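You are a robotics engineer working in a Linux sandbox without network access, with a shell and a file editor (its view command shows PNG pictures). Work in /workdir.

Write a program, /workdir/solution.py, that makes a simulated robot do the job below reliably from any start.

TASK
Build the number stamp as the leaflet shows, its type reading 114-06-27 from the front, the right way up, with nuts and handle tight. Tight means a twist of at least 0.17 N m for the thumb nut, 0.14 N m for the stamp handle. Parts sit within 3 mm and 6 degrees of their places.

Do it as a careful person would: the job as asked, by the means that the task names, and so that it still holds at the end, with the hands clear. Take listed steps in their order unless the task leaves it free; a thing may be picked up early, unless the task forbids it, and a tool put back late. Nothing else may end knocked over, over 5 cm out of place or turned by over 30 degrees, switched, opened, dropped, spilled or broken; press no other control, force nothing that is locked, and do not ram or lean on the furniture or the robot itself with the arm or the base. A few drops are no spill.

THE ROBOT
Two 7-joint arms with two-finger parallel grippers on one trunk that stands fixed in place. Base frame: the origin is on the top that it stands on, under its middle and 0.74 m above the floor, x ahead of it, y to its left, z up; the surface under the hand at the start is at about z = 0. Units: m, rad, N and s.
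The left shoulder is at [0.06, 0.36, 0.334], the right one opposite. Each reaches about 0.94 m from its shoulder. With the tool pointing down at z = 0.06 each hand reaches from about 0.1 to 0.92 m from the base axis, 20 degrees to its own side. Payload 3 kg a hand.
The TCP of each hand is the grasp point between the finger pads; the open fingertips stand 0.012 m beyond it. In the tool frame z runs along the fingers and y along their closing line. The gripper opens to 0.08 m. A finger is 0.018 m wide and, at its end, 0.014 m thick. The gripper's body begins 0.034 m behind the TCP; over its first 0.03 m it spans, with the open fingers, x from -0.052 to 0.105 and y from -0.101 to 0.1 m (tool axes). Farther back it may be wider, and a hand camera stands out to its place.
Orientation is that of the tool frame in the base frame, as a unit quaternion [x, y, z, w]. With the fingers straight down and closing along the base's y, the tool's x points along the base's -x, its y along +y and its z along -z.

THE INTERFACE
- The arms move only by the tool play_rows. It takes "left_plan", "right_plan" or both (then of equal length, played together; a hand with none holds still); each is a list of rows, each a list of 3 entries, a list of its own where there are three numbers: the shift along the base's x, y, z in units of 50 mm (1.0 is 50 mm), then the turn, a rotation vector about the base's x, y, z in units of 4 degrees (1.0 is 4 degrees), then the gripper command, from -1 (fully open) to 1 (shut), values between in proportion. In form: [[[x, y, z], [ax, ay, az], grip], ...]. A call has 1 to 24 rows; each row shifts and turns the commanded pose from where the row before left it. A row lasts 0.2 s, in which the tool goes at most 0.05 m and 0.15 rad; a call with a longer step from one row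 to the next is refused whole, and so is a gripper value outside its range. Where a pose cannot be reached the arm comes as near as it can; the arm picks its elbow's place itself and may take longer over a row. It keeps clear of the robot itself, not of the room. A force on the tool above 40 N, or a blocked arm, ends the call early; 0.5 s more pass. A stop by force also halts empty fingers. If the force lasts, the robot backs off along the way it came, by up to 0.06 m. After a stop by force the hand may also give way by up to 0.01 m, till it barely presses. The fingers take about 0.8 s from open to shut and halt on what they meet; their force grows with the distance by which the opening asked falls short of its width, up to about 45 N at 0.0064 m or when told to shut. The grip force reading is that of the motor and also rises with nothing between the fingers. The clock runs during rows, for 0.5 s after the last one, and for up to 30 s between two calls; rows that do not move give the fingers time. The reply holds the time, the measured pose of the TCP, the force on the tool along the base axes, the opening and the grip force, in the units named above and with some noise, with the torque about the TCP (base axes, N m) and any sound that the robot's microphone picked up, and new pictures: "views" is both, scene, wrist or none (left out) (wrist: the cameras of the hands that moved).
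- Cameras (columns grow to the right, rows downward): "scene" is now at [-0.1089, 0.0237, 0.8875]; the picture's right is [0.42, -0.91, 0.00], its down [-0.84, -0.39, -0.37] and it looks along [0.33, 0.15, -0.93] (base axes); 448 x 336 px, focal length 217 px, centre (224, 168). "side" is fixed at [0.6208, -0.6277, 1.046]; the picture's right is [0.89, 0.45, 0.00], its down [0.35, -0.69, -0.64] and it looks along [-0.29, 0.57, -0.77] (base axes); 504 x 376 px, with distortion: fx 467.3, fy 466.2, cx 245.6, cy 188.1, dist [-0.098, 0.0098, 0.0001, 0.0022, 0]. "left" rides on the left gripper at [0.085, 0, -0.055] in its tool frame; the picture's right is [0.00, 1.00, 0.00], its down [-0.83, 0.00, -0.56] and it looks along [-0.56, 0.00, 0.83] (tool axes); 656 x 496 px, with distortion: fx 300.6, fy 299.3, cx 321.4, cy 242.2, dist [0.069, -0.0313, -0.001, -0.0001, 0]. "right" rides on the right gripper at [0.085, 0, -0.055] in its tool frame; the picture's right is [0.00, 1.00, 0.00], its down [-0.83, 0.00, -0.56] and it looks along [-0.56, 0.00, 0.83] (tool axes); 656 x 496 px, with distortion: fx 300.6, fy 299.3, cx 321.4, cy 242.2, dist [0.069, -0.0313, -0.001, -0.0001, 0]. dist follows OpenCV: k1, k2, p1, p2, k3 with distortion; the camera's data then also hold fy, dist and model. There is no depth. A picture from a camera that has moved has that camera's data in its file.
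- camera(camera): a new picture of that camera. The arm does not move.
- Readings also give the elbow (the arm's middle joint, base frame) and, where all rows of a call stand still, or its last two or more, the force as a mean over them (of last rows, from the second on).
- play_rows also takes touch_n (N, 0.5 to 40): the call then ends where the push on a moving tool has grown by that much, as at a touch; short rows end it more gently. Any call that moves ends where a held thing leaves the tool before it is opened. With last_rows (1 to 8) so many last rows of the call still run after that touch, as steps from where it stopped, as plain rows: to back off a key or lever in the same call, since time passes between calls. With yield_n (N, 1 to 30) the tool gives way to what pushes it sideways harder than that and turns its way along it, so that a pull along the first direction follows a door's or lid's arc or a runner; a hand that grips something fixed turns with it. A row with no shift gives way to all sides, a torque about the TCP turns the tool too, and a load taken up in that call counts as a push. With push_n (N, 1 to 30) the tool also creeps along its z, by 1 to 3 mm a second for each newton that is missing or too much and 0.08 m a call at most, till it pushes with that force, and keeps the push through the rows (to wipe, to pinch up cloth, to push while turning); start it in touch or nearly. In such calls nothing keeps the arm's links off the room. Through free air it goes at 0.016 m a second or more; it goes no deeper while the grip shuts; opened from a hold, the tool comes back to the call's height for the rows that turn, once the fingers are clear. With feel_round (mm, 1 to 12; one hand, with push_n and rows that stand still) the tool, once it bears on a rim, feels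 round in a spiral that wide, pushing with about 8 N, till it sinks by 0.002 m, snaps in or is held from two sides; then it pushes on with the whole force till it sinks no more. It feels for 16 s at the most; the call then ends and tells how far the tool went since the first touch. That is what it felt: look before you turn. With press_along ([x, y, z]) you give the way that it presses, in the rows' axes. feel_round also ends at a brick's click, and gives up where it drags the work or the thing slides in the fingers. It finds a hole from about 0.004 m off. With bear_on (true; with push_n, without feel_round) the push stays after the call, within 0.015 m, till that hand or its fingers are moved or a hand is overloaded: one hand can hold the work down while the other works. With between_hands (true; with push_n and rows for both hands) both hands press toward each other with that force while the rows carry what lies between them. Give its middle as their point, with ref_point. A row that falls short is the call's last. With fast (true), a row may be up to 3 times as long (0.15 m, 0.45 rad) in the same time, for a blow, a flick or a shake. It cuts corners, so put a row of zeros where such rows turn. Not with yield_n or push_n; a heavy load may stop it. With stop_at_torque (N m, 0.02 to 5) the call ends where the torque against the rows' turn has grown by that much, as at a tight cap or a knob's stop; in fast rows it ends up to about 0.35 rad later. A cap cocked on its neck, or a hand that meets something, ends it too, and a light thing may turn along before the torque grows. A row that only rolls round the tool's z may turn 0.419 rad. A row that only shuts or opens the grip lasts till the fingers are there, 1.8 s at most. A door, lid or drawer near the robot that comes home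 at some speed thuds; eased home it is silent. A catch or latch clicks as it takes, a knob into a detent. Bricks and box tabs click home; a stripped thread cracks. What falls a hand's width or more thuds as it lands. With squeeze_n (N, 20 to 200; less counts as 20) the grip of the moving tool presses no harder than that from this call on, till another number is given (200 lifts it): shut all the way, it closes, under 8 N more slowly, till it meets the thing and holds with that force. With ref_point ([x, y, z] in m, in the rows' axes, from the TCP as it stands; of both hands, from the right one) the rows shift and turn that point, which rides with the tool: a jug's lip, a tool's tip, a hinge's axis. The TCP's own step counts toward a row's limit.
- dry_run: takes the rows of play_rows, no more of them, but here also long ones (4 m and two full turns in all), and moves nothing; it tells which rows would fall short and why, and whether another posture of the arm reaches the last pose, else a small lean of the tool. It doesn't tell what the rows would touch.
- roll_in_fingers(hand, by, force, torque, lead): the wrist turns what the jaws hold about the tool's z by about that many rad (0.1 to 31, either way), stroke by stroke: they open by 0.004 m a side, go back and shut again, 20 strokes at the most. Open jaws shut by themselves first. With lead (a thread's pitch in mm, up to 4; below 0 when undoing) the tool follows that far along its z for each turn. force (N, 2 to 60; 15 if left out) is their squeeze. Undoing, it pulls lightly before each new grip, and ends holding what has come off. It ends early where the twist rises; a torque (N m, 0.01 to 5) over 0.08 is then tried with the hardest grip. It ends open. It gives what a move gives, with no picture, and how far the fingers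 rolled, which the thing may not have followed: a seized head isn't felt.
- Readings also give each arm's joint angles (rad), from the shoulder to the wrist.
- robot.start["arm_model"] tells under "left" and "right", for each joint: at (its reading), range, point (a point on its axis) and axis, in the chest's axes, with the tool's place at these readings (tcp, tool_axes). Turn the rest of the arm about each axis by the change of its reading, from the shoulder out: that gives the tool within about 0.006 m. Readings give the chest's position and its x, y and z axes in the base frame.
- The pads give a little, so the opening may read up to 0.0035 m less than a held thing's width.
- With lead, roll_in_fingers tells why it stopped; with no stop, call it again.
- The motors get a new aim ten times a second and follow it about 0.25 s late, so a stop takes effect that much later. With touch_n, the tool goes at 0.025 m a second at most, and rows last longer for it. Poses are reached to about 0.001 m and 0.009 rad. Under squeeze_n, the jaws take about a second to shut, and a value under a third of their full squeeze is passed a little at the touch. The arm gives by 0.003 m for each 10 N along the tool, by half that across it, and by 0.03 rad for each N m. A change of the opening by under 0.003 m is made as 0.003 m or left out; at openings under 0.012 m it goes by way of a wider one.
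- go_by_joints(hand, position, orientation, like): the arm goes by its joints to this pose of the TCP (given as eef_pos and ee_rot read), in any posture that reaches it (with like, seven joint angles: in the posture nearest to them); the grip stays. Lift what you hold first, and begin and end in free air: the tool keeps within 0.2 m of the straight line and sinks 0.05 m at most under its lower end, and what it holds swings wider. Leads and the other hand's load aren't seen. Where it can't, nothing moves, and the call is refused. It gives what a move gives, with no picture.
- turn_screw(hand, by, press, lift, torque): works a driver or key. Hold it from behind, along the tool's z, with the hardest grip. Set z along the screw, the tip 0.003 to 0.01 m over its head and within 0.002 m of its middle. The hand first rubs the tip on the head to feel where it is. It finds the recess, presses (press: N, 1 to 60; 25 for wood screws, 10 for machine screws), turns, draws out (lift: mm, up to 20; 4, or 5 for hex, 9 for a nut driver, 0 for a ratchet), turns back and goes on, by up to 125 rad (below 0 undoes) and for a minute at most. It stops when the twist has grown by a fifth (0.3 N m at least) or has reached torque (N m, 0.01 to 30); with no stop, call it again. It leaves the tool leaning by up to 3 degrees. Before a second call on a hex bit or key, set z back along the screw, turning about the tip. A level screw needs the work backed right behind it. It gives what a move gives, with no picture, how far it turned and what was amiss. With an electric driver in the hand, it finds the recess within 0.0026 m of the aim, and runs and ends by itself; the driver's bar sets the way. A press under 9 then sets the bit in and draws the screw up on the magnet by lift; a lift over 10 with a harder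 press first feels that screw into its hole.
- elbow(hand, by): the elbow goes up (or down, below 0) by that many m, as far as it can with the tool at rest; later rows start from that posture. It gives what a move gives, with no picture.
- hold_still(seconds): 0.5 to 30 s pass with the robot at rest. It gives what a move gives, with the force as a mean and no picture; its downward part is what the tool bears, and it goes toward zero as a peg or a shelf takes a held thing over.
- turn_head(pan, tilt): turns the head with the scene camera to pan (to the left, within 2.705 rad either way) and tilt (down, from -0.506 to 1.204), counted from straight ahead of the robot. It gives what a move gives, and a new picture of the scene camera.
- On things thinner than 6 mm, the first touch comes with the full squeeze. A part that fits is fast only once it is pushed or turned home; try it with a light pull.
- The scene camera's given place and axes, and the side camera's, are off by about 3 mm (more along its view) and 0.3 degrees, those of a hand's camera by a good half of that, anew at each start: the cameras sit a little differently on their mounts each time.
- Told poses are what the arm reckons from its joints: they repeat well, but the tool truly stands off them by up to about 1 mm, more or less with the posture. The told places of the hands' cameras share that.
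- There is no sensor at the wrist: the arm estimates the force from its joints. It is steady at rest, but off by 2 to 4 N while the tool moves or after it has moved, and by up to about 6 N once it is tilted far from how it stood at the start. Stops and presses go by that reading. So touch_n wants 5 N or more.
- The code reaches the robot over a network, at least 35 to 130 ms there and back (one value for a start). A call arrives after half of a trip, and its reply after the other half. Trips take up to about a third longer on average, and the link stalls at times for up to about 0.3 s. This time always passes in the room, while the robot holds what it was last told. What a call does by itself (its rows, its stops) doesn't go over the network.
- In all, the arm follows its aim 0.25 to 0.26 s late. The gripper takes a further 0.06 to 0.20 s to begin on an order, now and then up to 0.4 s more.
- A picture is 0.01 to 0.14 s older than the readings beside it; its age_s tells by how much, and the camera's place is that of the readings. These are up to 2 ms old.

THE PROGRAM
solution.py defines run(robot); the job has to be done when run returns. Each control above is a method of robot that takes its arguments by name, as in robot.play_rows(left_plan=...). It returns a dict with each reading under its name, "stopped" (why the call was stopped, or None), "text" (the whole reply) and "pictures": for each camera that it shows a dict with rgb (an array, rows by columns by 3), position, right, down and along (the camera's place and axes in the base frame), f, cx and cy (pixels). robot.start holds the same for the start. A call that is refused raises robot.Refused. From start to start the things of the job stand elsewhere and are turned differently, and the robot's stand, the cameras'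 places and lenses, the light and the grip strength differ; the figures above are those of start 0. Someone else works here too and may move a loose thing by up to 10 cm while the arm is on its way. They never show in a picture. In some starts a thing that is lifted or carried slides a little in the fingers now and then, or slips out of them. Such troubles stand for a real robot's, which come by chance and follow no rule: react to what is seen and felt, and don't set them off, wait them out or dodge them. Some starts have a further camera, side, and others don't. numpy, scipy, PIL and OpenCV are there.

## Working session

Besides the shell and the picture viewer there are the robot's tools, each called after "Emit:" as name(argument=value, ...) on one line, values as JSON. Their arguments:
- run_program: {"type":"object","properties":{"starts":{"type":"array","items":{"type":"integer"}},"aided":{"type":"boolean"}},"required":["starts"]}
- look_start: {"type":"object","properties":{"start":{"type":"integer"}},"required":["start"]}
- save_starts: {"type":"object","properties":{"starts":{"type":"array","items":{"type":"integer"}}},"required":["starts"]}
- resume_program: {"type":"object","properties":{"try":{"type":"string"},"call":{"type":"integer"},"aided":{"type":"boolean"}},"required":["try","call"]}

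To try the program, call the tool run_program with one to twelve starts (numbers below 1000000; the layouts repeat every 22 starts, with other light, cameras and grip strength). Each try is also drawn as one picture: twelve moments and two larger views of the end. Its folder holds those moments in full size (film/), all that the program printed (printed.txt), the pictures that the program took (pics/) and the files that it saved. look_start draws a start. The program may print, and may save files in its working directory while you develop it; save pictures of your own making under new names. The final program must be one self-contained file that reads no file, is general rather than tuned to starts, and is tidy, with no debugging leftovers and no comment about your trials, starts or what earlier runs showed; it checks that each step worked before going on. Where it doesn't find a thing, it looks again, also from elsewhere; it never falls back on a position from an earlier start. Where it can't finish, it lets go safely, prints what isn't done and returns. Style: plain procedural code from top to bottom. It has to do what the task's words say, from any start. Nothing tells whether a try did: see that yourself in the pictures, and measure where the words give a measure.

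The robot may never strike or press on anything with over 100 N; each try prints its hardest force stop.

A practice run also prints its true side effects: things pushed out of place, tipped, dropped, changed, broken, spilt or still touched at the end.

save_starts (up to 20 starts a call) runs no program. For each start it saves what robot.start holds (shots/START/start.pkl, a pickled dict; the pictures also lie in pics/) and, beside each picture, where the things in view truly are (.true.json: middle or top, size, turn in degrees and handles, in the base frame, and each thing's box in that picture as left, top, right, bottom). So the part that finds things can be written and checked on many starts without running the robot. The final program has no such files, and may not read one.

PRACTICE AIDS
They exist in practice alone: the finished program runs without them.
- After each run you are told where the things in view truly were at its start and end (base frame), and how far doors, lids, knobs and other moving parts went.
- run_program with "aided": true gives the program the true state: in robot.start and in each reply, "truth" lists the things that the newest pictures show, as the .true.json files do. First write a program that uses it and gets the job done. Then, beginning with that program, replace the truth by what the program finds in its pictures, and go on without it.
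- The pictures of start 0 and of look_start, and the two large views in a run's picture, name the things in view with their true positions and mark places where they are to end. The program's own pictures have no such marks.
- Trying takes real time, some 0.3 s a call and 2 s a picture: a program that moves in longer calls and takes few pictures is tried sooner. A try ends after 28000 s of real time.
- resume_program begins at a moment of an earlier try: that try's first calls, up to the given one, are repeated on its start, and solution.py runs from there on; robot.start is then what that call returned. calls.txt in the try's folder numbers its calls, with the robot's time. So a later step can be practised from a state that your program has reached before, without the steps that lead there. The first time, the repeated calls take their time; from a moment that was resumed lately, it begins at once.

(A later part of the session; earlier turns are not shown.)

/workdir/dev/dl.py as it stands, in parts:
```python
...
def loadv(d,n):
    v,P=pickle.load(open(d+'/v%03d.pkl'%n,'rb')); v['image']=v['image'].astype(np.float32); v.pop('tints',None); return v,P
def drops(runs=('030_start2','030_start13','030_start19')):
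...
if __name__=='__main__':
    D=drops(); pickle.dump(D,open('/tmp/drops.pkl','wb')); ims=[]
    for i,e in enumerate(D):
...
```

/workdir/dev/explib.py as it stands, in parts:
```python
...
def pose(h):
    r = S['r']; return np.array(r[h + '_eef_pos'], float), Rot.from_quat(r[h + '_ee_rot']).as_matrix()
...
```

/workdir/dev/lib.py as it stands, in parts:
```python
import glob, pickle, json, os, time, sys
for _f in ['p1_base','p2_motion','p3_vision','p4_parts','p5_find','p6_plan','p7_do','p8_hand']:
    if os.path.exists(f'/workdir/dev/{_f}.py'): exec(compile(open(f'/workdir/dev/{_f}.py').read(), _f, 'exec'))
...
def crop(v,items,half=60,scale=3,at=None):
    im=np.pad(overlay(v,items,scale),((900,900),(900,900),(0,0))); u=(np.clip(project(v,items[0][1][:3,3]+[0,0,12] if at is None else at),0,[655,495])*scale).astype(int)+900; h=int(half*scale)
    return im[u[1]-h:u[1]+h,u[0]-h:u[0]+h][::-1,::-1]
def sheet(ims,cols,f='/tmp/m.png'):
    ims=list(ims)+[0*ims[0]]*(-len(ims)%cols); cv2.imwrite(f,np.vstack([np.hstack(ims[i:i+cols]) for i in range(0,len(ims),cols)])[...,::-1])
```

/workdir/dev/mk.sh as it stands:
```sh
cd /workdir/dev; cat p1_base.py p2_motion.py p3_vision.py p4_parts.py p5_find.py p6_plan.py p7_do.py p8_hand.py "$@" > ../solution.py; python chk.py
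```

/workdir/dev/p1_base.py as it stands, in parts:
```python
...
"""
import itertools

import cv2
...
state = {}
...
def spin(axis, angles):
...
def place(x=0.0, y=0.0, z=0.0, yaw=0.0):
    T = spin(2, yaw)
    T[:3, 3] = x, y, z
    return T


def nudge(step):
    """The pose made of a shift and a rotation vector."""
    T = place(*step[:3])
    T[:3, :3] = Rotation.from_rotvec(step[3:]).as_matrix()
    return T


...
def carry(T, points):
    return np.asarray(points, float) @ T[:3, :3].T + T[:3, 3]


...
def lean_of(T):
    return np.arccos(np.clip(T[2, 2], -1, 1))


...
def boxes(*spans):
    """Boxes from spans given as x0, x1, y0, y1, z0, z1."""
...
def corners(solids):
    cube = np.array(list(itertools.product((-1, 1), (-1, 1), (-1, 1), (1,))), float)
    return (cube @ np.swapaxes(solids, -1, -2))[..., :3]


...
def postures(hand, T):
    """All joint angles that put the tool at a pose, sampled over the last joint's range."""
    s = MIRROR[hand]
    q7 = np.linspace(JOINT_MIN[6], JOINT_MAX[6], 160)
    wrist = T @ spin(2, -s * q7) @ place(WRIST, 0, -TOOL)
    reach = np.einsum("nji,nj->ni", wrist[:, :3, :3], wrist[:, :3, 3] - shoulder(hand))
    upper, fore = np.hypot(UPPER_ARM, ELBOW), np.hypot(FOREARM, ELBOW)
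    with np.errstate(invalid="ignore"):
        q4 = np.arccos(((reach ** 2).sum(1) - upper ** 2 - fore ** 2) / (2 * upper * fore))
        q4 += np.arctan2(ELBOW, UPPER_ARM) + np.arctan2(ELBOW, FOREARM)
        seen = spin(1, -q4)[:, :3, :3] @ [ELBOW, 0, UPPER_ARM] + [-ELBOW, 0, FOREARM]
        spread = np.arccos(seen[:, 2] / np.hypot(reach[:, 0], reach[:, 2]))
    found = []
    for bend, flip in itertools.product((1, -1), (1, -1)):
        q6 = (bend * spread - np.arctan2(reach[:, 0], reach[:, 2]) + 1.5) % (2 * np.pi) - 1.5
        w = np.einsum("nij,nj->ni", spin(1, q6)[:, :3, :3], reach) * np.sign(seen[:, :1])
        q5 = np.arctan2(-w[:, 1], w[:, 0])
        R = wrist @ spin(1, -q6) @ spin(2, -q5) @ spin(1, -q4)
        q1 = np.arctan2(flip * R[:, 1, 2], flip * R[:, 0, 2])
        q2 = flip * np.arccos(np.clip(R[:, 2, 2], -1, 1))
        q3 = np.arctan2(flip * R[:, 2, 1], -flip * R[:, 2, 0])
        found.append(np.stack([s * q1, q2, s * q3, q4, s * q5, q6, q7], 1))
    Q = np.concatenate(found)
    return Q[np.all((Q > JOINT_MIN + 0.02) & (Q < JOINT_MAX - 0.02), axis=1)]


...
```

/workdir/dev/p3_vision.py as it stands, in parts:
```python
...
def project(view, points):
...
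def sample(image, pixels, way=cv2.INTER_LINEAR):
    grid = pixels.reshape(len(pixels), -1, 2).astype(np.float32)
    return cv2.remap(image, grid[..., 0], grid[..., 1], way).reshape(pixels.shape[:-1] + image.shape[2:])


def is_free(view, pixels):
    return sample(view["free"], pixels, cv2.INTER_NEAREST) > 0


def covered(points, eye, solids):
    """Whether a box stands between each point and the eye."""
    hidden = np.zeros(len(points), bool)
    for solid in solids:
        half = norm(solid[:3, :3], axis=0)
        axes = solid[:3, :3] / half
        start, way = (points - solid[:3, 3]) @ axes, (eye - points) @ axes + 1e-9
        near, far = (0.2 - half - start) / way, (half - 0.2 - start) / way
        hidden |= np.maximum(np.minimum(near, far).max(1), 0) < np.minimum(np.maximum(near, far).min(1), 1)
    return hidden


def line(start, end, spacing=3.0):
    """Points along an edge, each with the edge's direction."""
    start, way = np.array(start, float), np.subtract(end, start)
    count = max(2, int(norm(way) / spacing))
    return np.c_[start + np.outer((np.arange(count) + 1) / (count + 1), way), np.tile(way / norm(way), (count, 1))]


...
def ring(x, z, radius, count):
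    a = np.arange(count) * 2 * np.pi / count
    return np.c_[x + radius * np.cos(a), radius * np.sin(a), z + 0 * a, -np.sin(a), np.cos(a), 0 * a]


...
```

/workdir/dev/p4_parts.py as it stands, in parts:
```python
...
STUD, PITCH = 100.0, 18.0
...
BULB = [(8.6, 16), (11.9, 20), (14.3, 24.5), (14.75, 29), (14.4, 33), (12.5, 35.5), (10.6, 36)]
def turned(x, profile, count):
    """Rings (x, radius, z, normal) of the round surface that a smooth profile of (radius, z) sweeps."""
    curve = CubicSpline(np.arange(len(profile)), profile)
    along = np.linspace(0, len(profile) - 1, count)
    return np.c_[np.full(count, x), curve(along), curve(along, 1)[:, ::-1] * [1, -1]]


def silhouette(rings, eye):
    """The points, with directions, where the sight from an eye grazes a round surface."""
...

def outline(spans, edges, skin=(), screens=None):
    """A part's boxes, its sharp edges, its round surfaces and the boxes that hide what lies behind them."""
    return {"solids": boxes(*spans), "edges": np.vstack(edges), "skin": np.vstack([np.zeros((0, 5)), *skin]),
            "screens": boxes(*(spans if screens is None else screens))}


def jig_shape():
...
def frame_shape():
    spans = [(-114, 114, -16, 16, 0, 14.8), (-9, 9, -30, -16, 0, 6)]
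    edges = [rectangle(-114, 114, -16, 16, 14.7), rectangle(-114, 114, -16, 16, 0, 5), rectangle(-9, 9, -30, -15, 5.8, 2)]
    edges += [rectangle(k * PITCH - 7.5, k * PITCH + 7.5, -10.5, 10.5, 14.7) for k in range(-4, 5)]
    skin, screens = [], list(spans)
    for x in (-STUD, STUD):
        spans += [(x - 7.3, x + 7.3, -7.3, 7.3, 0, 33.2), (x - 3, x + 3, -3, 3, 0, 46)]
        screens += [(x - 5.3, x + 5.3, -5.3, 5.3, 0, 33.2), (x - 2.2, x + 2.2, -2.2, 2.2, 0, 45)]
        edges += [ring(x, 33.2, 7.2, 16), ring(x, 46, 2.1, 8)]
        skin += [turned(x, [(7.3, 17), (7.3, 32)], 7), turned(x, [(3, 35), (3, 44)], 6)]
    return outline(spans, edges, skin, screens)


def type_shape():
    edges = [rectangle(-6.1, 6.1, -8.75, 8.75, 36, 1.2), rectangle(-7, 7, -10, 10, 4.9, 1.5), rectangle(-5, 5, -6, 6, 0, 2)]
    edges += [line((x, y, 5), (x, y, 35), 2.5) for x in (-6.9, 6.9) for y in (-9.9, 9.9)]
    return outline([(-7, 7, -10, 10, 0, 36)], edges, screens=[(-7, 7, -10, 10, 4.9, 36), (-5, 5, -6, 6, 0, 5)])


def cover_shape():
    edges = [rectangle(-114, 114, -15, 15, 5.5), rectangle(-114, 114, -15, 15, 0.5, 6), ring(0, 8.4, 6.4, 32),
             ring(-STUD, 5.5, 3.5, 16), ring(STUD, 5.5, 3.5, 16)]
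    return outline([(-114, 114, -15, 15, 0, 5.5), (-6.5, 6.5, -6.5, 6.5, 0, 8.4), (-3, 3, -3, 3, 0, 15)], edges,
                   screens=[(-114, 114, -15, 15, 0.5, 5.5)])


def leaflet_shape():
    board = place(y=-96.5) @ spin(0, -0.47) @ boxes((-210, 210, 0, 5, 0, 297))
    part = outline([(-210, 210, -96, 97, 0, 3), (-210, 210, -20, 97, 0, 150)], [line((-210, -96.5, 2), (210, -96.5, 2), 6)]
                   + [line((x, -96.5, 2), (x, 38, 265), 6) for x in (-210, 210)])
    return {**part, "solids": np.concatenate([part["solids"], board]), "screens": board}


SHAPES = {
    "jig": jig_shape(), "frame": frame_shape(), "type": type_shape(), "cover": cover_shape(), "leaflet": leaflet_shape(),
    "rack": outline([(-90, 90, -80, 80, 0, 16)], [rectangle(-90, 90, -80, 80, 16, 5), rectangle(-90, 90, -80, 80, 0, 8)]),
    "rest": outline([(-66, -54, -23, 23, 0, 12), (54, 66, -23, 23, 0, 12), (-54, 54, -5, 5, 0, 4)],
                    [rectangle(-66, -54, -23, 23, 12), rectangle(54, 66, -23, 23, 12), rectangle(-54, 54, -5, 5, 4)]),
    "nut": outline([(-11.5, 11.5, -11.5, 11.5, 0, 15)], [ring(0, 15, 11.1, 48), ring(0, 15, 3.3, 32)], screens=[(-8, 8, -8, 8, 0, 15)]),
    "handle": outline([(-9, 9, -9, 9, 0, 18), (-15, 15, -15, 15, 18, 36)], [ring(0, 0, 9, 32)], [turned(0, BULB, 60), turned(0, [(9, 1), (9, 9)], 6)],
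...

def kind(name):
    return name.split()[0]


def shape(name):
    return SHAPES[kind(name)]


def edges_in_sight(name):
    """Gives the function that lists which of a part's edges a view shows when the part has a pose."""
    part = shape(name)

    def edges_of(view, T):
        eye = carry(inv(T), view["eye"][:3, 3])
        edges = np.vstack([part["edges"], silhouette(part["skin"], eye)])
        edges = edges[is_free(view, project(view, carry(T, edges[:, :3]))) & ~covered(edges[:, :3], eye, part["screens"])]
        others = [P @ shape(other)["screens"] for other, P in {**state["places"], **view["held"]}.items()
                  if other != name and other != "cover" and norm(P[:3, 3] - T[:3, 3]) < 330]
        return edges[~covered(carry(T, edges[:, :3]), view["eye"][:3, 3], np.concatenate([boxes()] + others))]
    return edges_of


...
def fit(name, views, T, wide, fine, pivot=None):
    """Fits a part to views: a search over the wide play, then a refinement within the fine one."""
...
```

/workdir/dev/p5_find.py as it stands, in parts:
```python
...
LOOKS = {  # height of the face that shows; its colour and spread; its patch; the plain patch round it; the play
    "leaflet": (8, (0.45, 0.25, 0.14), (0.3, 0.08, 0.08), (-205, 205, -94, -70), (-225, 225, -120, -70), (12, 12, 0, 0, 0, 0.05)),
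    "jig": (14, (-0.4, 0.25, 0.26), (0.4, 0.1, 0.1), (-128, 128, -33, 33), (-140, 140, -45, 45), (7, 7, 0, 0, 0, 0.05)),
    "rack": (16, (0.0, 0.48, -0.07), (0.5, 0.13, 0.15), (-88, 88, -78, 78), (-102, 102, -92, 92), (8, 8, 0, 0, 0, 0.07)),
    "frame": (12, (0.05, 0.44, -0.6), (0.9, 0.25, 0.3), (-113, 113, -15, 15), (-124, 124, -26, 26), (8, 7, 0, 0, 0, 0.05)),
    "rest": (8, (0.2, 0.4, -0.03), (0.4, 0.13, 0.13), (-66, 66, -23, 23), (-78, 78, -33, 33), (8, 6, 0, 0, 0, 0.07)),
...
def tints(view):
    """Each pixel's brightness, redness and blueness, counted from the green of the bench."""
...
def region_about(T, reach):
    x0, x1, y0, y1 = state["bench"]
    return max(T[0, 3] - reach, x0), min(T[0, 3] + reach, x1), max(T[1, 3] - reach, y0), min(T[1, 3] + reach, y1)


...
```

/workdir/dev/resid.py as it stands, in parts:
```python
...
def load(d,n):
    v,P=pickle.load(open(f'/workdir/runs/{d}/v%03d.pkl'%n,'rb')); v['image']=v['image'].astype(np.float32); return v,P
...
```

```bash
cd /workdir/dev && cp -r /workdir/dev /workdir/dev_bak_031 && python - <<'E'
p='p4_parts.py'; s=open(p).read()
s=s.replace('''def outline(spans, edges, skin=(), screens=None):
    """A part's boxes, its sharp edges, its round surfaces and the boxes that hide what lies behind them."""
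    return {"solids": boxes(*spans), "edges": np.vstack(edges), "skin": np.vstack([np.zeros((0, 5)), *skin]),
            "screens": boxes(*(spans if screens is None else screens))}
''','''def drums(*steps):
    """Boxes that together fill round bodies, each given as x, radius, z0, z1."""
    return np.concatenate([place(x) @ spin(2, np.arange(6) * np.pi / 6) @ boxes((-0.966 * r, 0.966 * r, -0.26 * r, 0.26 * r, z0, z1))
                           for x, r, z0, z1 in steps])


def outline(spans, edges, skin=(), **paint):
    """A part's boxes, its sharp edges, its round surfaces, and the boxes that show, by colour and all together."""
    return {"solids": boxes(*spans), "edges": np.vstack(edges), "skin": np.vstack([np.zeros((0, 5)), *skin]), "paint": paint,
            "screens": np.concatenate(list(paint.values())) if paint else boxes(*spans)}
''')
s=s.replace('''    skin, screens = [], list(spans)
    for x in (-STUD, STUD):
        spans += [(x - 7.3, x + 7.3, -7.3, 7.3, 0, 33.2), (x - 3, x + 3, -3, 3, 0, 46)]
        screens += [(x - 5.3, x + 5.3, -5.3, 5.3, 0, 33.2), (x - 2.2, x + 2.2, -2.2, 2.2, 0, 45)]
''','''    skin, yellow, grey = [], spans[:1], []
    for x in (-STUD, STUD):
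        spans += [(x - 7.3, x + 7.3, -7.3, 7.3, 0, 33.2), (x - 3, x + 3, -3, 3, 0, 46)]
        yellow.append((x - 5.3, x + 5.3, -5.3, 5.3, 1, 33.2))
        grey.append((x - 2.2, x + 2.2, -2.2, 2.2, 1, 45))
''')
s=s.replace("    return outline(spans, edges, skin, screens)\n","    return outline(spans, edges, skin, yellow=boxes(*yellow), red=boxes(spans[1]), grey=boxes(*grey))\n")
s=s.replace('''    return outline([(-7, 7, -10, 10, 0, 36)], edges, screens=[(-7, 7, -10, 10, 4.9, 36), (-5, 5, -6, 6, 0, 5)])
''','''    return outline([(-7, 7, -10, 10, 0, 36)], edges, wood=boxes((-7, 7, -10, 10, 4.9, 36)), red=boxes((-5, 5, -6, 6, 0, 5)),
                   grey=boxes((-6, 6, -8.7, 8.7, 35, 36.1), (-6, 6, -10.1, -9, 19, 35)))
''')
s=s.replace('''                   screens=[(-114, 114, -15, 15, 0.5, 5.5)])
''','''                   clear=boxes((-114, 114, -15, 15, 0.5, 5.5)))
''')
a=s.index('    "nut": outline('); b=s.index('}\n\n\ndef kind')
s=s[:a]+s[b:]
s=s.replace('''def leaflet_shape():''','''def nut_shape():
    edges = [ring(0, 15, 11.1, 48), ring(0, 15, 3.3, 24), ring(0, 4, 11.2, 32), ring(0, 0, 8.2, 32), ring(0, 0, 3.4, 24)]
    return outline([(-11.5, 11.5, -11.5, 11.5, 4, 15), (-8.2, 8.2, -8.2, 8.2, 0, 4)], edges,
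                   [turned(0, [(11.4, 5), (11.4, 14)], 6), turned(0, [(8.2, 1), (8.2, 3)], 2)], grey=drums((0, 11.2, 4, 15), (0, 8.2, 0, 4)))


def handle_shape():
    return outline([(-9, 9, -9, 9, 0, 18), (-15, 15, -15, 15, 18, 36)], [ring(0, 0, 9, 32)],
                   [turned(0, BULB, 60), turned(0, [(9, 1), (9, 9)], 6)],
                   red=drums((0, 8.5, 0, 20), (0, 11.5, 20, 35), (0, 14, 24.5, 33)))


def leaflet_shape():''')
s=s.replace('''    "jig": jig_shape(), "frame": frame_shape(), "type": type_shape(), "cover": cover_shape(), "leaflet": leaflet_shape(),
''','''    "jig": jig_shape(), "frame": frame_shape(), "type": type_shape(), "cover": cover_shape(), "nut": nut_shape(),
    "handle": handle_shape(), "leaflet": leaflet_shape(),
''')
s=s.replace('''def edges_in_sight(name):
    """Gives the function that lists which of a part's edges a view shows when the part has a pose."""
    part = shape(name)

    def edges_of(view, T):
        eye = carry(inv(T), view["eye"][:3, 3])
        edges = np.vstack([part["edges"], silhouette(part["skin"], eye)])
        edges = edges[is_free(view, project(view, carry(T, edges[:, :3]))) & ~covered(edges[:, :3], eye, part["screens"])]
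''','''def edges_facing(name, eye):
    """The edges that a part shows to an eye, which is given in the part's axes."""
    edges = np.vstack([shape(name)["edges"], silhouette(shape(name)["skin"], eye)])
    return edges[~covered(edges[:, :3], eye, shape(name)["screens"])]


def edges_in_sight(name):
    """Gives the function that lists which of a part's edges a view shows when the part has a pose."""
    def edges_of(view, T):
        edges = edges_facing(name, carry(inv(T), view["eye"][:3, 3]))
        edges = edges[is_free(view, project(view, carry(T, edges[:, :3])))]
''')
open(p,'w').write(s)
p='p3_vision.py'; s=open(p).read()
a=s.index('def covered('); b=s.index('def line(')
s=s[:a]+'''def entries(starts, ends, solids, inset=0.0):
    """For each box, the share of the way from each start to its end at which the box is met; above 1 where it isn't."""
    half = norm(solids[:, :3, :3], axis=1)[:, None]
    axes = solids[:, :3, :3] / half
    start, way = (starts - solids[:, None, :3, 3]) @ axes, (ends - starts) @ axes + 1e-9
    near, far = (inset - half - start) / way, (half - inset - start) / way
    enter = np.maximum(np.minimum(near, far).max(2), 0)
    return np.where(enter < np.maximum(near, far).min(2), enter, np.inf)


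def covered(points, eye, solids):
    """Whether a box stands between each point and the eye."""
    return (entries(points, eye, solids, 0.2) < 1).any(0)


'''+s[b:]
open(p,'w').write(s)
E
cat > p5b_hunt.py <<'E'


# ---------------------------------------------------------------- finding a part that may lie in any way

COLOURS = {  # tints, their spread, the weight of a patch that has them and of one that lacks them
    "wood": ((0.1, 0.44, -0.13), (0.8, 0.1, 0.12), 1, 0.6), "red": ((-0.4, 1.1, 0.14), (0.9, 0.33, 0.2), 3, 1),
    "grey": ((0.35, 0.26, 0.16), (0.5, 0.08, 0.08), 1.5, 0.25), "yellow": ((0, 0.47, -0.7), (1, 0.22, 0.3), 1, 0.2),
    "clear": ((0.14, 0.07, 0.14), (0.25, 0.07, 0.05), 1, 0.1),
}
SIDES = np.array([spin(0, k * np.pi / 2) for k in range(4)] + [spin(1, np.pi / 2), spin(1, -np.pi / 2)])
BEARINGS = np.array([(spin(2, 2.4 * k) @ spin(1, np.arccos(1 - (k + 0.5) / 150)))[:3, 2] for k in range(300)])
FACE_POINTS, EDGE_POINTS = 56, 32


def extent(name):
    """A part's middle and its half sizes."""
    points = corners(shape(name)["solids"]).reshape(-1, 3)
    return (points.max(0) + points.min(0)) / 2, np.ptp(points, axis=0) / 2


@functools.cache
def aspects(name):
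    """What a part shows toward each bearing: points on its faces, on its edges and just along those; colours; area."""
    (middle, half), paint, chance = extent(name), shape(name)["paint"], np.random.default_rng(0)
    hues = np.concatenate([[k] * len(solids) for k, solids in enumerate(paint.values())])
    found = []
    for bearing in BEARINGS:
        eye, aims = middle + 250 * bearing, chance.uniform(-1, 1, (2500, 3)) * norm(half)
        aims = middle + aims @ np.linalg.svd(bearing[None])[2][[1, 2, 0]] * 1.0
        aims -= np.outer((aims - middle) @ bearing, bearing)
        shares = entries(eye[None], aims, shape(name)["screens"])
        hits = np.flatnonzero(shares.min(0) < np.inf)
        picked = np.resize(hits, FACE_POINTS)
        faces = eye + shares.min(0)[picked, None] * (aims[picked] - eye)
        edges = edges_facing(name, eye)
        edges = edges[np.linspace(0, len(edges) - 1, EDGE_POINTS).astype(int)]
        found.append((np.vstack([faces, edges[:, :3], edges[:, :3] + edges[:, 3:]]) - middle, hues[shares.argmin(0)[picked]], len(hits)))
    points, hues, areas = map(np.array, zip(*found))
    return points, hues, areas / areas.mean()


def alike(view, colour, spread):
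    return np.exp(-0.5 * (((tints(view) - colour) / spread) ** 2).sum(-1))


def evidence(name, view):
    """Pictures of what speaks for each of a part's colours beyond the things known, and of how the edges run."""
    known = np.zeros(view["free"].shape, np.float32)
    for other, P in state["places"].items():
        covers = np.zeros(known.shape, np.uint8)
        for points in corners(P @ shape(other)["solids"]):
            pixels = project(view, points[:, None] + np.linspace(0, 1, 5)[:, None, None, None] * (points - points[:, None])).reshape(-1, 2)
            if (pixels > -9000).any():
                cv2.fillConvexPoly(covers, cv2.convexHull(np.int32(np.rint(pixels[pixels[:, 0] > -9000]))), 1)
        own = 0.9 * alike(view, *LOOKS[other][1:3]) ** 0.3 if other in ("rack", "rest", "jig") else 1.0
        if other == "frame":
            own = alike(view, *LOOKS[other][1:3]) ** 0.5
        known = np.maximum(known, cv2.dilate(covers, np.ones((5, 5))) * own * (other != "cover"))
    maps = []
    for colour, spread, gain, loss in map(COLOURS.get, shape(name)["paint"]):
        match = alike(view, colour, spread)
        maps.append(gain * match * (1 - known) - loss * (1 - match) ** 3)
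    dx, dy = (cv2.Sobel(16 * np.sqrt(view["image"] + 10), -1, *order) / 8 for order in ((1, 0), (0, 1)))
    run = ((dy - 1j * dx) ** 2).sum(2)
    run /= np.abs(run) + 12
    return np.stack([*maps, run.real, run.imag], 2).astype(np.float32) * view["free"][..., None]


def heights(region):
    """A map, a mm to the cell, of how high the known things reach."""
    top = np.zeros((int(region[1] - region[0]) + 2, int(region[3] - region[2]) + 2), np.uint8)
    solids = np.concatenate([boxes()] + [P @ shape(other)["solids"] for other, P in state["places"].items() if other != "cover"])
    for points in sorted(corners(solids), key=lambda points: points[:, 2].max()):
        cv2.fillConvexPoly(top, cv2.convexHull(np.int32(np.rint(points[:, 1::-1] - region[2::-2]))), int(min(points[:, 2].max(), 250)))
    return cv2.erode(top, np.ones((3, 3), np.uint8))


def agreement(name, views, maps, poses, top, region):
    """How well each pose of a part's middle agrees with the colours and edges in the views."""
    points, hues, areas = aspects(kind(name))
    total = np.zeros(len(poses))
    for view, picture in zip(views, maps):
        k = (np.einsum("nji,nj->ni", poses[:, :3, :3], view["eye"][:3, 3] - poses[:, :3, 3]) @ BEARINGS.T).argmax(1)
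        world = points[k] @ np.swapaxes(poses[:, :3, :3], 1, 2) + poses[:, None, :3, 3]
        pixels = project(view, world)
        world, at = world[:, :-EDGE_POINTS], pixels[:, :-EDGE_POINTS]
        bare = world[..., 2] + 1.5 > sample(top, world[..., 1::-1] - region[2::-2], cv2.INTER_NEAREST)
        faces, edges = np.split(sample(picture, at, cv2.INTER_NEAREST) * bare[..., None], [FACE_POINTS], 1)
        run = ((pixels[:, -EDGE_POINTS:] - at[:, FACE_POINTS:]) @ [1, 1j]) ** 2
        total += np.take_along_axis(faces, hues[k][..., None], 2).mean((1, 2)) * areas[k] ** 0.5
        total += 2 * ((edges[..., -2] * run.real + edges[..., -1] * run.imag) / (np.abs(run) + 0.05)).mean(1)
    return total / len(views)


def proposals(name, views, maps, top, region, chance, count=16000):
    """Poses of a part's middle, turned by chance, that put one of its colours where the views show it."""
    x, y, z = np.mgrid[0:top.shape[0]:3, 0:top.shape[1]:3, 3:40:7].reshape(3, -1, 6)
    spots = np.stack([x + region[0], y + region[2], z + top[x, y]], 2).reshape(len(x) // top[::3].shape[0], -1, 3)
    seen = [(sample(picture, pixels)[..., :-2], is_free(view, pixels)) for view, picture in zip(views, maps) for pixels in [project(view, spots)]]
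    odds = sum(np.sqrt(np.maximum(colours, 0)) for colours, _ in seen) / (sum(free for _, free in seen)[..., None] + 1)
    odds = odds.ravel() ** 6 + 1e-12
    spot, hue = np.divmod(chance.choice(len(odds), count, p=odds / odds.sum()), len(shape(name)["paint"]))
    poses = spin(2, chance.uniform(0, 7, count)) @ SIDES[chance.integers(0, 6 - 2 * (extent(name)[1][0] > 50), count)]
    poses[::3, :3, :3] = Rotation.from_quat(chance.normal(size=(len(poses[::3]), 4))).as_matrix()
    points, hues, _ = aspects(kind(name))
    k = (poses[:, 2, :3] @ BEARINGS.T).argmax(1)
    anchors = points[k, ((hues[k] == hue[:, None]) + chance.uniform(0, 1, hues[k].shape)).argmax(1)]
    poses[:, :3, 3] = spots.reshape(-1, 3)[spot] - np.einsum("nij,nj->ni", poses[:, :3, :3], anchors)
    return poses


def hunt(name, views, region):
    """The poses within a region, in any attitude, that agree best with the views: the best first, with their scores."""
    chance, (middle, half), top = np.random.default_rng(0), extent(name), heights(region)
    sharp = [evidence(name, view) for view in views]
    maps = [cv2.GaussianBlur(picture, (0, 0), 2) for picture in sharp]
    poses = proposals(name, views, maps, top, region, chance)[:, None]
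    for blur, keep, brood, spread in ((2.5, 400, 20, 4), (2.5, 200, 20, 3), (2, 120, 30, 2), (1.5, 80, 30, 1.5), (1, 60, 30, 1), (1, 50, 30, 0.6), (1, 50, 0, 0)):
        maps = [cv2.GaussianBlur(picture, (0, 0), blur) * np.float32([1] * (picture.shape[2] - 2) + [blur ** 0.7] * 2) for picture in sharp]
        scores = agreement(name, views, maps, poses.reshape(-1, 4, 4), top, region).reshape(len(poses), -1)
        order = np.argsort(-scores.max(1))[:5 * keep]
        poses, scores = poses[order, scores[order].argmax(1)], scores[order].max(1)
        crowd = np.tril(norm(poses[:, None, :3, 3] - poses[:, :3, 3], axis=2) < 15, -1).sum(1)
        poses, scores = poses[crowd < keep / 3][:keep], scores[crowd < keep / 3][:keep]
        if brood:
            steps = chance.normal(0, spread, (len(poses), brood, 6)) * chance.uniform(0.3, 1, (len(poses), brood, 1)) * (np.arange(brood) > 0)[:, None]
            poses = poses[:, None] @ nudge(steps * np.r_[np.maximum(half / 30, 1), 1.5 / np.sqrt(half @ half - half ** 2)])
    return [(float(score), T @ place(*-middle)) for score, T in zip(scores, poses)]
E
python - <<'E'
p='/workdir/dev/p1_base.py'; s=open(p).read()
s=s.replace('''    """The pose made of a shift and a rotation vector."""
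    T = place(*step[:3])
    T[:3, :3] = Rotation.from_rotvec(step[3:]).as_matrix()
    return T
''','''    """The pose made of a shift and a rotation vector, or such poses for many steps."""
    T = spin(2, 0 * step[..., 0])
    T[..., :3, 3] = step[..., :3]
    T[..., :3, :3] = Rotation.from_rotvec(step[..., 3:].reshape(-1, 3)).as_matrix().reshape(T[..., :3, :3].shape)
    return T
''').replace('import itertools\n','import functools\nimport itertools\n')
open(p,'w').write(s)
E
sed -i "s/'p5_find',/'p5_find','p5b_hunt',/" lib.py; sed -i 's/p5_find.py/p5_find.py p5b_hunt.py/' mk.sh
cat > t42.py <<'E'
from dl import *
D=pickle.load(open('/tmp/drops.pkl','rb')); ims=[]; a,b=map(int,sys.argv[1:3])
for i in range(a,b):
    e=D[i]; vs=[loadv(e['d'],n)[0] for n in e['ns']]; state['places']=loadv(e['d'],e['ns'][0])[1]; state['bench']=e['bench']; name=e['name']
    t0=time.time(); region=region_about(e['before'],170)
    R=hunt(name,vs,region); t1=time.time()-t0
    ts=[t for v in vs for t in v['truth'] if kind(name) in t['name'] and 'rack' not in t['name']]
    shown=[]
    for sc,T in R:
        c=carry(T,extent(name)[0])
        if any(norm(c-u)<15 for u in shown) or len(shown)>2: continue
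        shown.append(c)
        U,met=fit(name,vs,T,(0,)*6,(2,2,2,.1,.1,.1),place(*c)); c=carry(U,extent(name)[0])
        t=min(ts,key=lambda t:norm(np.array(t['centre'])*1000-c)); err=norm(np.array(t['centre'])*1000-c)
        print(i,name,'%.1fs score %.2f met %.2f'%(t1,sc,met),c.round(),'lean %.0f'%np.degrees(lean_of(U)),'| err %.1f tilt'%err,t['tilt'],'<<<' if err<4 and abs(np.degrees(lean_of(U))-t['tilt'])<12 else '')
        if len(shown)==1:
            v=max(vs,key=lambda v:is_free(v,project(v,c[None]))[0]*1000-norm(v['eye'][:3,3]-c)); im=crop(v,[(name,U)],45,2,at=c).copy(); cv2.putText(im,str(i),(3,16),0,.55,(255,255,0),2); ims.append(im)
sheet(ims,6,'/tmp/m%d.png'%a)
E
export OMP_NUM_THREADS=1; python t42.py 0 17 > /tmp/a.txt 2>&1 & python t42.py 17 34 > /tmp/b.txt 2>&1; wait; cat /tmp/a.txt /tmp/b.txt
```

```text
0 type 0 2.5s score 1.73 met 0.86 [100. 498.   8.] lean 88 | err 0.8 tilt 90 <<<
0 type 0 2.5s score 0.89 met 0.42 [ 95. 508.  -1.] lean 87 | err 13.8 tilt 90 
0 type 0 2.5s score 0.88 met 0.53 [106. 496.  20.] lean 98 | err 14.4 tilt 90 
1 type 1 1.7s score 2.08 met 0.89 [394. 218.   8.] lean 88 | err 1.2 tilt 90 <<<
1 type 1 1.7s score 0.99 met 0.44 [390. 214.  30.] lean 10 | err 23.9 tilt 90 
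1 type 1 1.7s score 0.62 met 0.44 [383. 224.  16.] lean 55 | err 15.8 tilt 90 
2 type 4 2.0s score 1.37 met 0.77 [100. 498.   8.] lean 89 | err 1.2 tilt 90 <<<
2 type 4 2.0s score 1.20 met 0.81 [232. 343.  34.] lean 179 | err 0.2 tilt 180 <<<
2 type 4 2.0s score 0.71 met 0.76 [208. 366.  24.] lean 16 | err 1.0 tilt 21 <<<
3 type 6 1.8s score 2.06 met 0.85 [396. 149.   8.] lean 90 | err 1.2 tilt 90 <<<
3 type 6 1.8s score 1.93 met 0.84 [394. 217.   8.] lean 89 | err 1.4 tilt 90 <<<
3 type 6 1.8s score 1.06 met 0.50 [395. 216.  23.] lean 83 | err 15.8 tilt 90 
4 type 7 1.9s score 1.89 met 0.81 [295.  38.  26.] lean 42 | err 1.0 tilt 42 <<<
4 type 7 1.9s score 1.13 met 0.92 [396. 148.   8.] lean 85 | err 1.7 tilt 90 <<<
4 type 7 1.9s score 1.10 met 0.62 [222.  98.   9.] lean 168 | err 51.3 tilt 0 
5 type 8 1.9s score 2.27 met 0.75 [405. 532.   8.] lean 88 | err 1.3 tilt 90 <<<
5 type 8 1.9s score 1.50 met 0.71 [232. 343.  34.] lean 179 | err 0.7 tilt 180 <<<
5 type 8 1.9s score 0.81 met 0.31 [226. 328.  45.] lean 111 | err 18.8 tilt 180 
6 type 9 1.7s score 2.06 met 0.85 [ 461. -140.    8.] lean 87 | err 0.7 tilt 90 <<<
6 type 9 1.7s score 1.04 met 0.48 [ 463. -134.   -5.] lean 94 | err 13.4 tilt 90 
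6 type 9 1.7s score 0.88 met 0.40 [ 459. -136.   26.] lean 92 | err 19.3 tilt 90 
7 type 11 1.8s score 2.03 met 0.87 [342.  81.  18.] lean 180 | err 1.1 tilt 180 <<<
7 type 11 1.8s score 1.44 met 0.84 [295.  38.  26.] lean 42 | err 0.7 tilt 42 <<<
7 type 11 1.8s score 1.38 met 0.83 [396. 149.   8.] lean 88 | err 1.0 tilt 90 <<<
8 nut 1 2.5s score 1.82 met 0.68 [403. 167.   4.] lean 2 | err 4.0 tilt 180 
8 nut 1 2.5s score 1.14 met 0.48 [301.  39.  33.] lean 136 | err 166.3 tilt 180 
8 nut 1 2.5s score 0.87 met 0.49 [369. 152.  39.] lean 100 | err 48.8 tilt 180 
9 nut 2 1.8s score 2.11 met 0.71 [373. 128.   9.] lean 178 | err 0.7 tilt 180 <<<
9 nut 2 1.8s score 1.78 met 0.62 [403. 167.   8.] lean 179 | err 0.8 tilt 180 <<<
9 nut 2 1.8s score 0.99 met 0.36 [252. -25.  36.] lean 72 | err 197.0 tilt 180 
10 handle 2.9s score 3.87 met 0.76 [348.  44.  14.] lean 74 | err 1.0 tilt 75 <<<
10 handle 2.9s score 2.72 met 0.54 [355.  27.  23.] lean 126 | err 19.9 tilt 75 
10 handle 2.9s score 2.43 met 0.51 [342.  53.   0.] lean 58 | err 17.0 tilt 75 
11 type 0 2.0s score 1.82 met 0.86 [220. 179.   9.] lean 88 | err 1.1 tilt 90 <<<
11 type 0 2.0s score 0.73 met 0.73 [224. -98.   7.] lean 163 | err 49.0 tilt 0 
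11 type 0 2.0s score 0.70 met 0.56 [236. -90.  19.] lean 126 | err 32.6 tilt 0 
12 type 1 2.0s score 1.84 met 0.83 [411. -87.  10.] lean 87 | err 0.4 tilt 90 <<<
12 type 1 2.0s score 0.85 met 0.47 [398. -96.   1.] lean 21 | err 17.8 tilt 90 
12 type 1 2.0s score 0.53 met 0.36 [334.  54.  28.] lean 88 | err 29.0 tilt 0 
13 type 2 1.9s score 1.80 met 0.74 [ 200. -182.    3.] lean 88 | err 4.5 tilt 90 
13 type 2 1.9s score 0.90 met 0.57 [ 200. -189.  -10.] lean 92 | err 17.4 tilt 90 
13 type 2 1.9s score 0.84 met 0.43 [224. -97.   6.] lean 167 | err 48.7 tilt 0 
14 type 4 2.1s score 1.72 met 0.89 [220. 178.  11.] lean 88 | err 1.0 tilt 90 <<<
14 type 4 2.1s score 1.08 met 0.80 [337. 139.  25.] lean 66 | err 0.3 tilt 69 <<<
14 type 4 2.1s score 0.81 met 0.67 [349. 141.  18.] lean 18 | err 13.7 tilt 69 
15 type 6 2.0s score 1.80 met 0.74 [411. -87.  11.] lean 88 | err 1.0 tilt 90 <<<
15 type 6 2.0s score 1.76 met 0.73 [457. -39.  19.] lean 1 | err 1.1 tilt 0 <<<
15 type 6 2.0s score 1.05 met 0.61 [405. -97.   2.] lean 20 | err 13.8 tilt 90 
16 type 7 2.0s score 2.26 met 0.91 [ 309. -108.    7.] lean 87 | err 0.3 tilt 90 <<<
16 type 7 2.0s score 1.89 met 0.83 [ 199. -185.    7.] lean 87 | err 0.3 tilt 90 <<<
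16 type 7 2.0s score 1.64 met 0.83 [411. -87.  10.] lean 87 | err 0.2 tilt 90 <<<
17 type 8 2.6s score 1.76 met 0.79 [412. 238.  11.] lean 88 | err 1.6 tilt 90 <<<
17 type 8 2.6s score 1.18 met 0.75 [337. 139.  25.] lean 70 | err 0.6 tilt 73 <<<
17 type 8 2.6s score 0.91 met 0.55 [413. 236.  -3.] lean 104 | err 12.9 tilt 90 
18 type 9 2.1s score 2.14 met 0.84 [ 309. -108.    7.] lean 89 | err 0.4 tilt 90 <<<
18 type 9 2.1s score 1.84 met 0.83 [389. -70.   7.] lean 88 | err 0.8 tilt 90 <<<
18 type 9 2.1s score 1.82 met 0.87 [411. -87.  10.] lean 86 | err 0.4 tilt 90 <<<
19 type 11 2.0s score 1.99 met 0.66 [ 310. -106.    7.] lean 82 | err 3.2 tilt 90 <<<
19 type 11 2.0s score 1.90 met 0.73 [ 313. -148.    8.] lean 93 | err 2.7 tilt 90 <<<
19 type 11 2.0s score 1.85 met 0.76 [ 200. -183.    7.] lean 87 | err 2.6 tilt 90 <<<
20 nut 1 2.6s score 1.51 met 0.73 [ 366. -215.   11.] lean 88 | err 1.1 tilt 90 <<<
20 nut 1 2.6s score 1.15 met 0.56 [405. -91.   9.] lean 78 | err 130.4 tilt 90 
20 nut 1 2.6s score 1.12 met 0.50 [457. -39.  28.] lean 172 | err 199.1 tilt 90 
21 nut 2 1.8s score 1.72 met 0.72 [ 258. -119.   39.] lean 3 | err 1.2 tilt 0 <<<
21 nut 2 1.8s score 1.23 met 0.43 [290. -27.  14.] lean 84 | err 101.3 tilt 0 
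21 nut 2 1.8s score 1.15 met 0.42 [290. -44.  19.] lean 84 | err 85.2 tilt 0 
22 handle 2.9s score 3.37 met 0.84 [422. -23.  18.] lean 178 | err 1.1 tilt 180 <<<
22 handle 2.9s score 3.05 met 0.76 [421. -21.  -3.] lean 8 | err 21.1 tilt 180 
22 handle 2.9s score 1.74 met 0.42 [421. -24.  31.] lean 174 | err 13.3 tilt 180 
23 type 0 4.1s score 0.86 met 0.88 [312. 430.   7.] lean 89 | err 1.4 tilt 90 <<<
23 type 0 4.1s score 0.84 met 0.84 [196. 410.   6.] lean 87 | err 1.3 tilt 90 <<<
23 type 0 4.1s score 0.43 met 0.67 [213. 334.  20.] lean 7 | err 3.9 tilt 0 <<<
24 type 2 2.1s score 1.76 met 0.66 [ 185. -115.    7.] lean 89 | err 1.1 tilt 90 <<<
24 type 2 2.1s score 1.20 met 0.55 [222.   1.   8.] lean 173 | err 48.8 tilt 0 
24 type 2 2.1s score 0.74 met 0.36 [ 187. -108.   21.] lean 53 | err 15.6 tilt 90 
25 type 4 2.0s score 1.98 met 0.78 [311. 430.   8.] lean 89 | err 1.1 tilt 90 <<<
25 type 4 2.0s score 1.90 met 0.82 [196. 410.   8.] lean 87 | err 1.1 tilt 90 <<<
25 type 4 2.0s score 1.02 met 0.37 [201. 404.  24.] lean 93 | err 18.7 tilt 90 
26 type 6 2.1s score 1.56 met 0.75 [462. -15.   8.] lean 91 | err 1.9 tilt 90 <<<
26 type 6 2.1s score 0.80 met 0.51 [460. -11.  25.] lean 92 | err 18.3 tilt 90 
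26 type 6 2.1s score 0.61 met 0.49 [466. -15.  -8.] lean 98 | err 15.5 tilt 90 
27 type 7 2.1s score 1.98 met 0.76 [369.  -1.  10.] lean 90 | err 1.2 tilt 90 <<<
27 type 7 2.1s score 1.61 met 0.66 [ 185. -115.    6.] lean 88 | err 1.3 tilt 90 <<<
27 type 7 2.1s score 1.12 met 0.46 [222.   2.   9.] lean 178 | err 48.2 tilt 0 
28 type 8 2.0s score 1.96 met 0.84 [311. 430.   8.] lean 89 | err 0.9 tilt 90 <<<
28 type 8 2.0s score 1.28 met 0.84 [195. 410.   8.] lean 89 | err 1.5 tilt 90 <<<
28 type 8 2.0s score 0.83 met 0.71 [213. 332.  24.] lean 5 | err 1.3 tilt 0 <<<
29 type 9 2.0s score 2.04 met 0.75 [417.   2.   7.] lean 90 | err 0.5 tilt 90 <<<
29 type 9 2.0s score 1.95 met 0.74 [462. -16.   7.] lean 90 | err 0.6 tilt 90 <<<
29 type 9 2.0s score 1.78 met 0.64 [370.  -3.  10.] lean 89 | err 2.7 tilt 90 <<<
30 type 11 2.1s score 2.23 met 0.76 [418.   1.   7.] lean 89 | err 1.0 tilt 90 <<<
30 type 11 2.1s score 1.89 met 0.82 [369.  -1.  10.] lean 90 | err 1.2 tilt 90 <<<
30 type 11 2.1s score 1.67 met 0.68 [ 185. -115.    7.] lean 89 | err 0.8 tilt 90 <<<
31 nut 1 1.9s score 1.92 met 0.73 [372.  28.   8.] lean 3 | err 1.0 tilt 0 <<<
31 nut 1 1.9s score 1.20 met 0.51 [301. -39.  12.] lean 102 | err 96.9 tilt 0 
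31 nut 1 1.9s score 0.85 met 0.33 [368.  26.  25.] lean 152 | err 17.3 tilt 0 
32 nut 2 1.7s score 1.89 met 0.65 [372.  28.   8.] lean 2 | err 0.6 tilt 0 <<<
32 nut 2 1.7s score 1.14 met 0.53 [301. -35.  13.] lean 166 | err 94.4 tilt 0 
32 nut 2 1.7s score 0.98 met 0.38 [ 245. -143.    3.] lean 24 | err 99.7 tilt 90 
33 handle 1.4s score 3.55 met 0.78 [172. -19.  12.] lean 76 | err 0.8 tilt 75 <<<
33 handle 1.4s score 2.50 met 0.39 [170.  -4.   7.] lean 42 | err 16.5 tilt 75 
33 handle 1.4s score 2.08 met 0.42 [178. -21.  28.] lean 151 | err 16.5 tilt 75 
```

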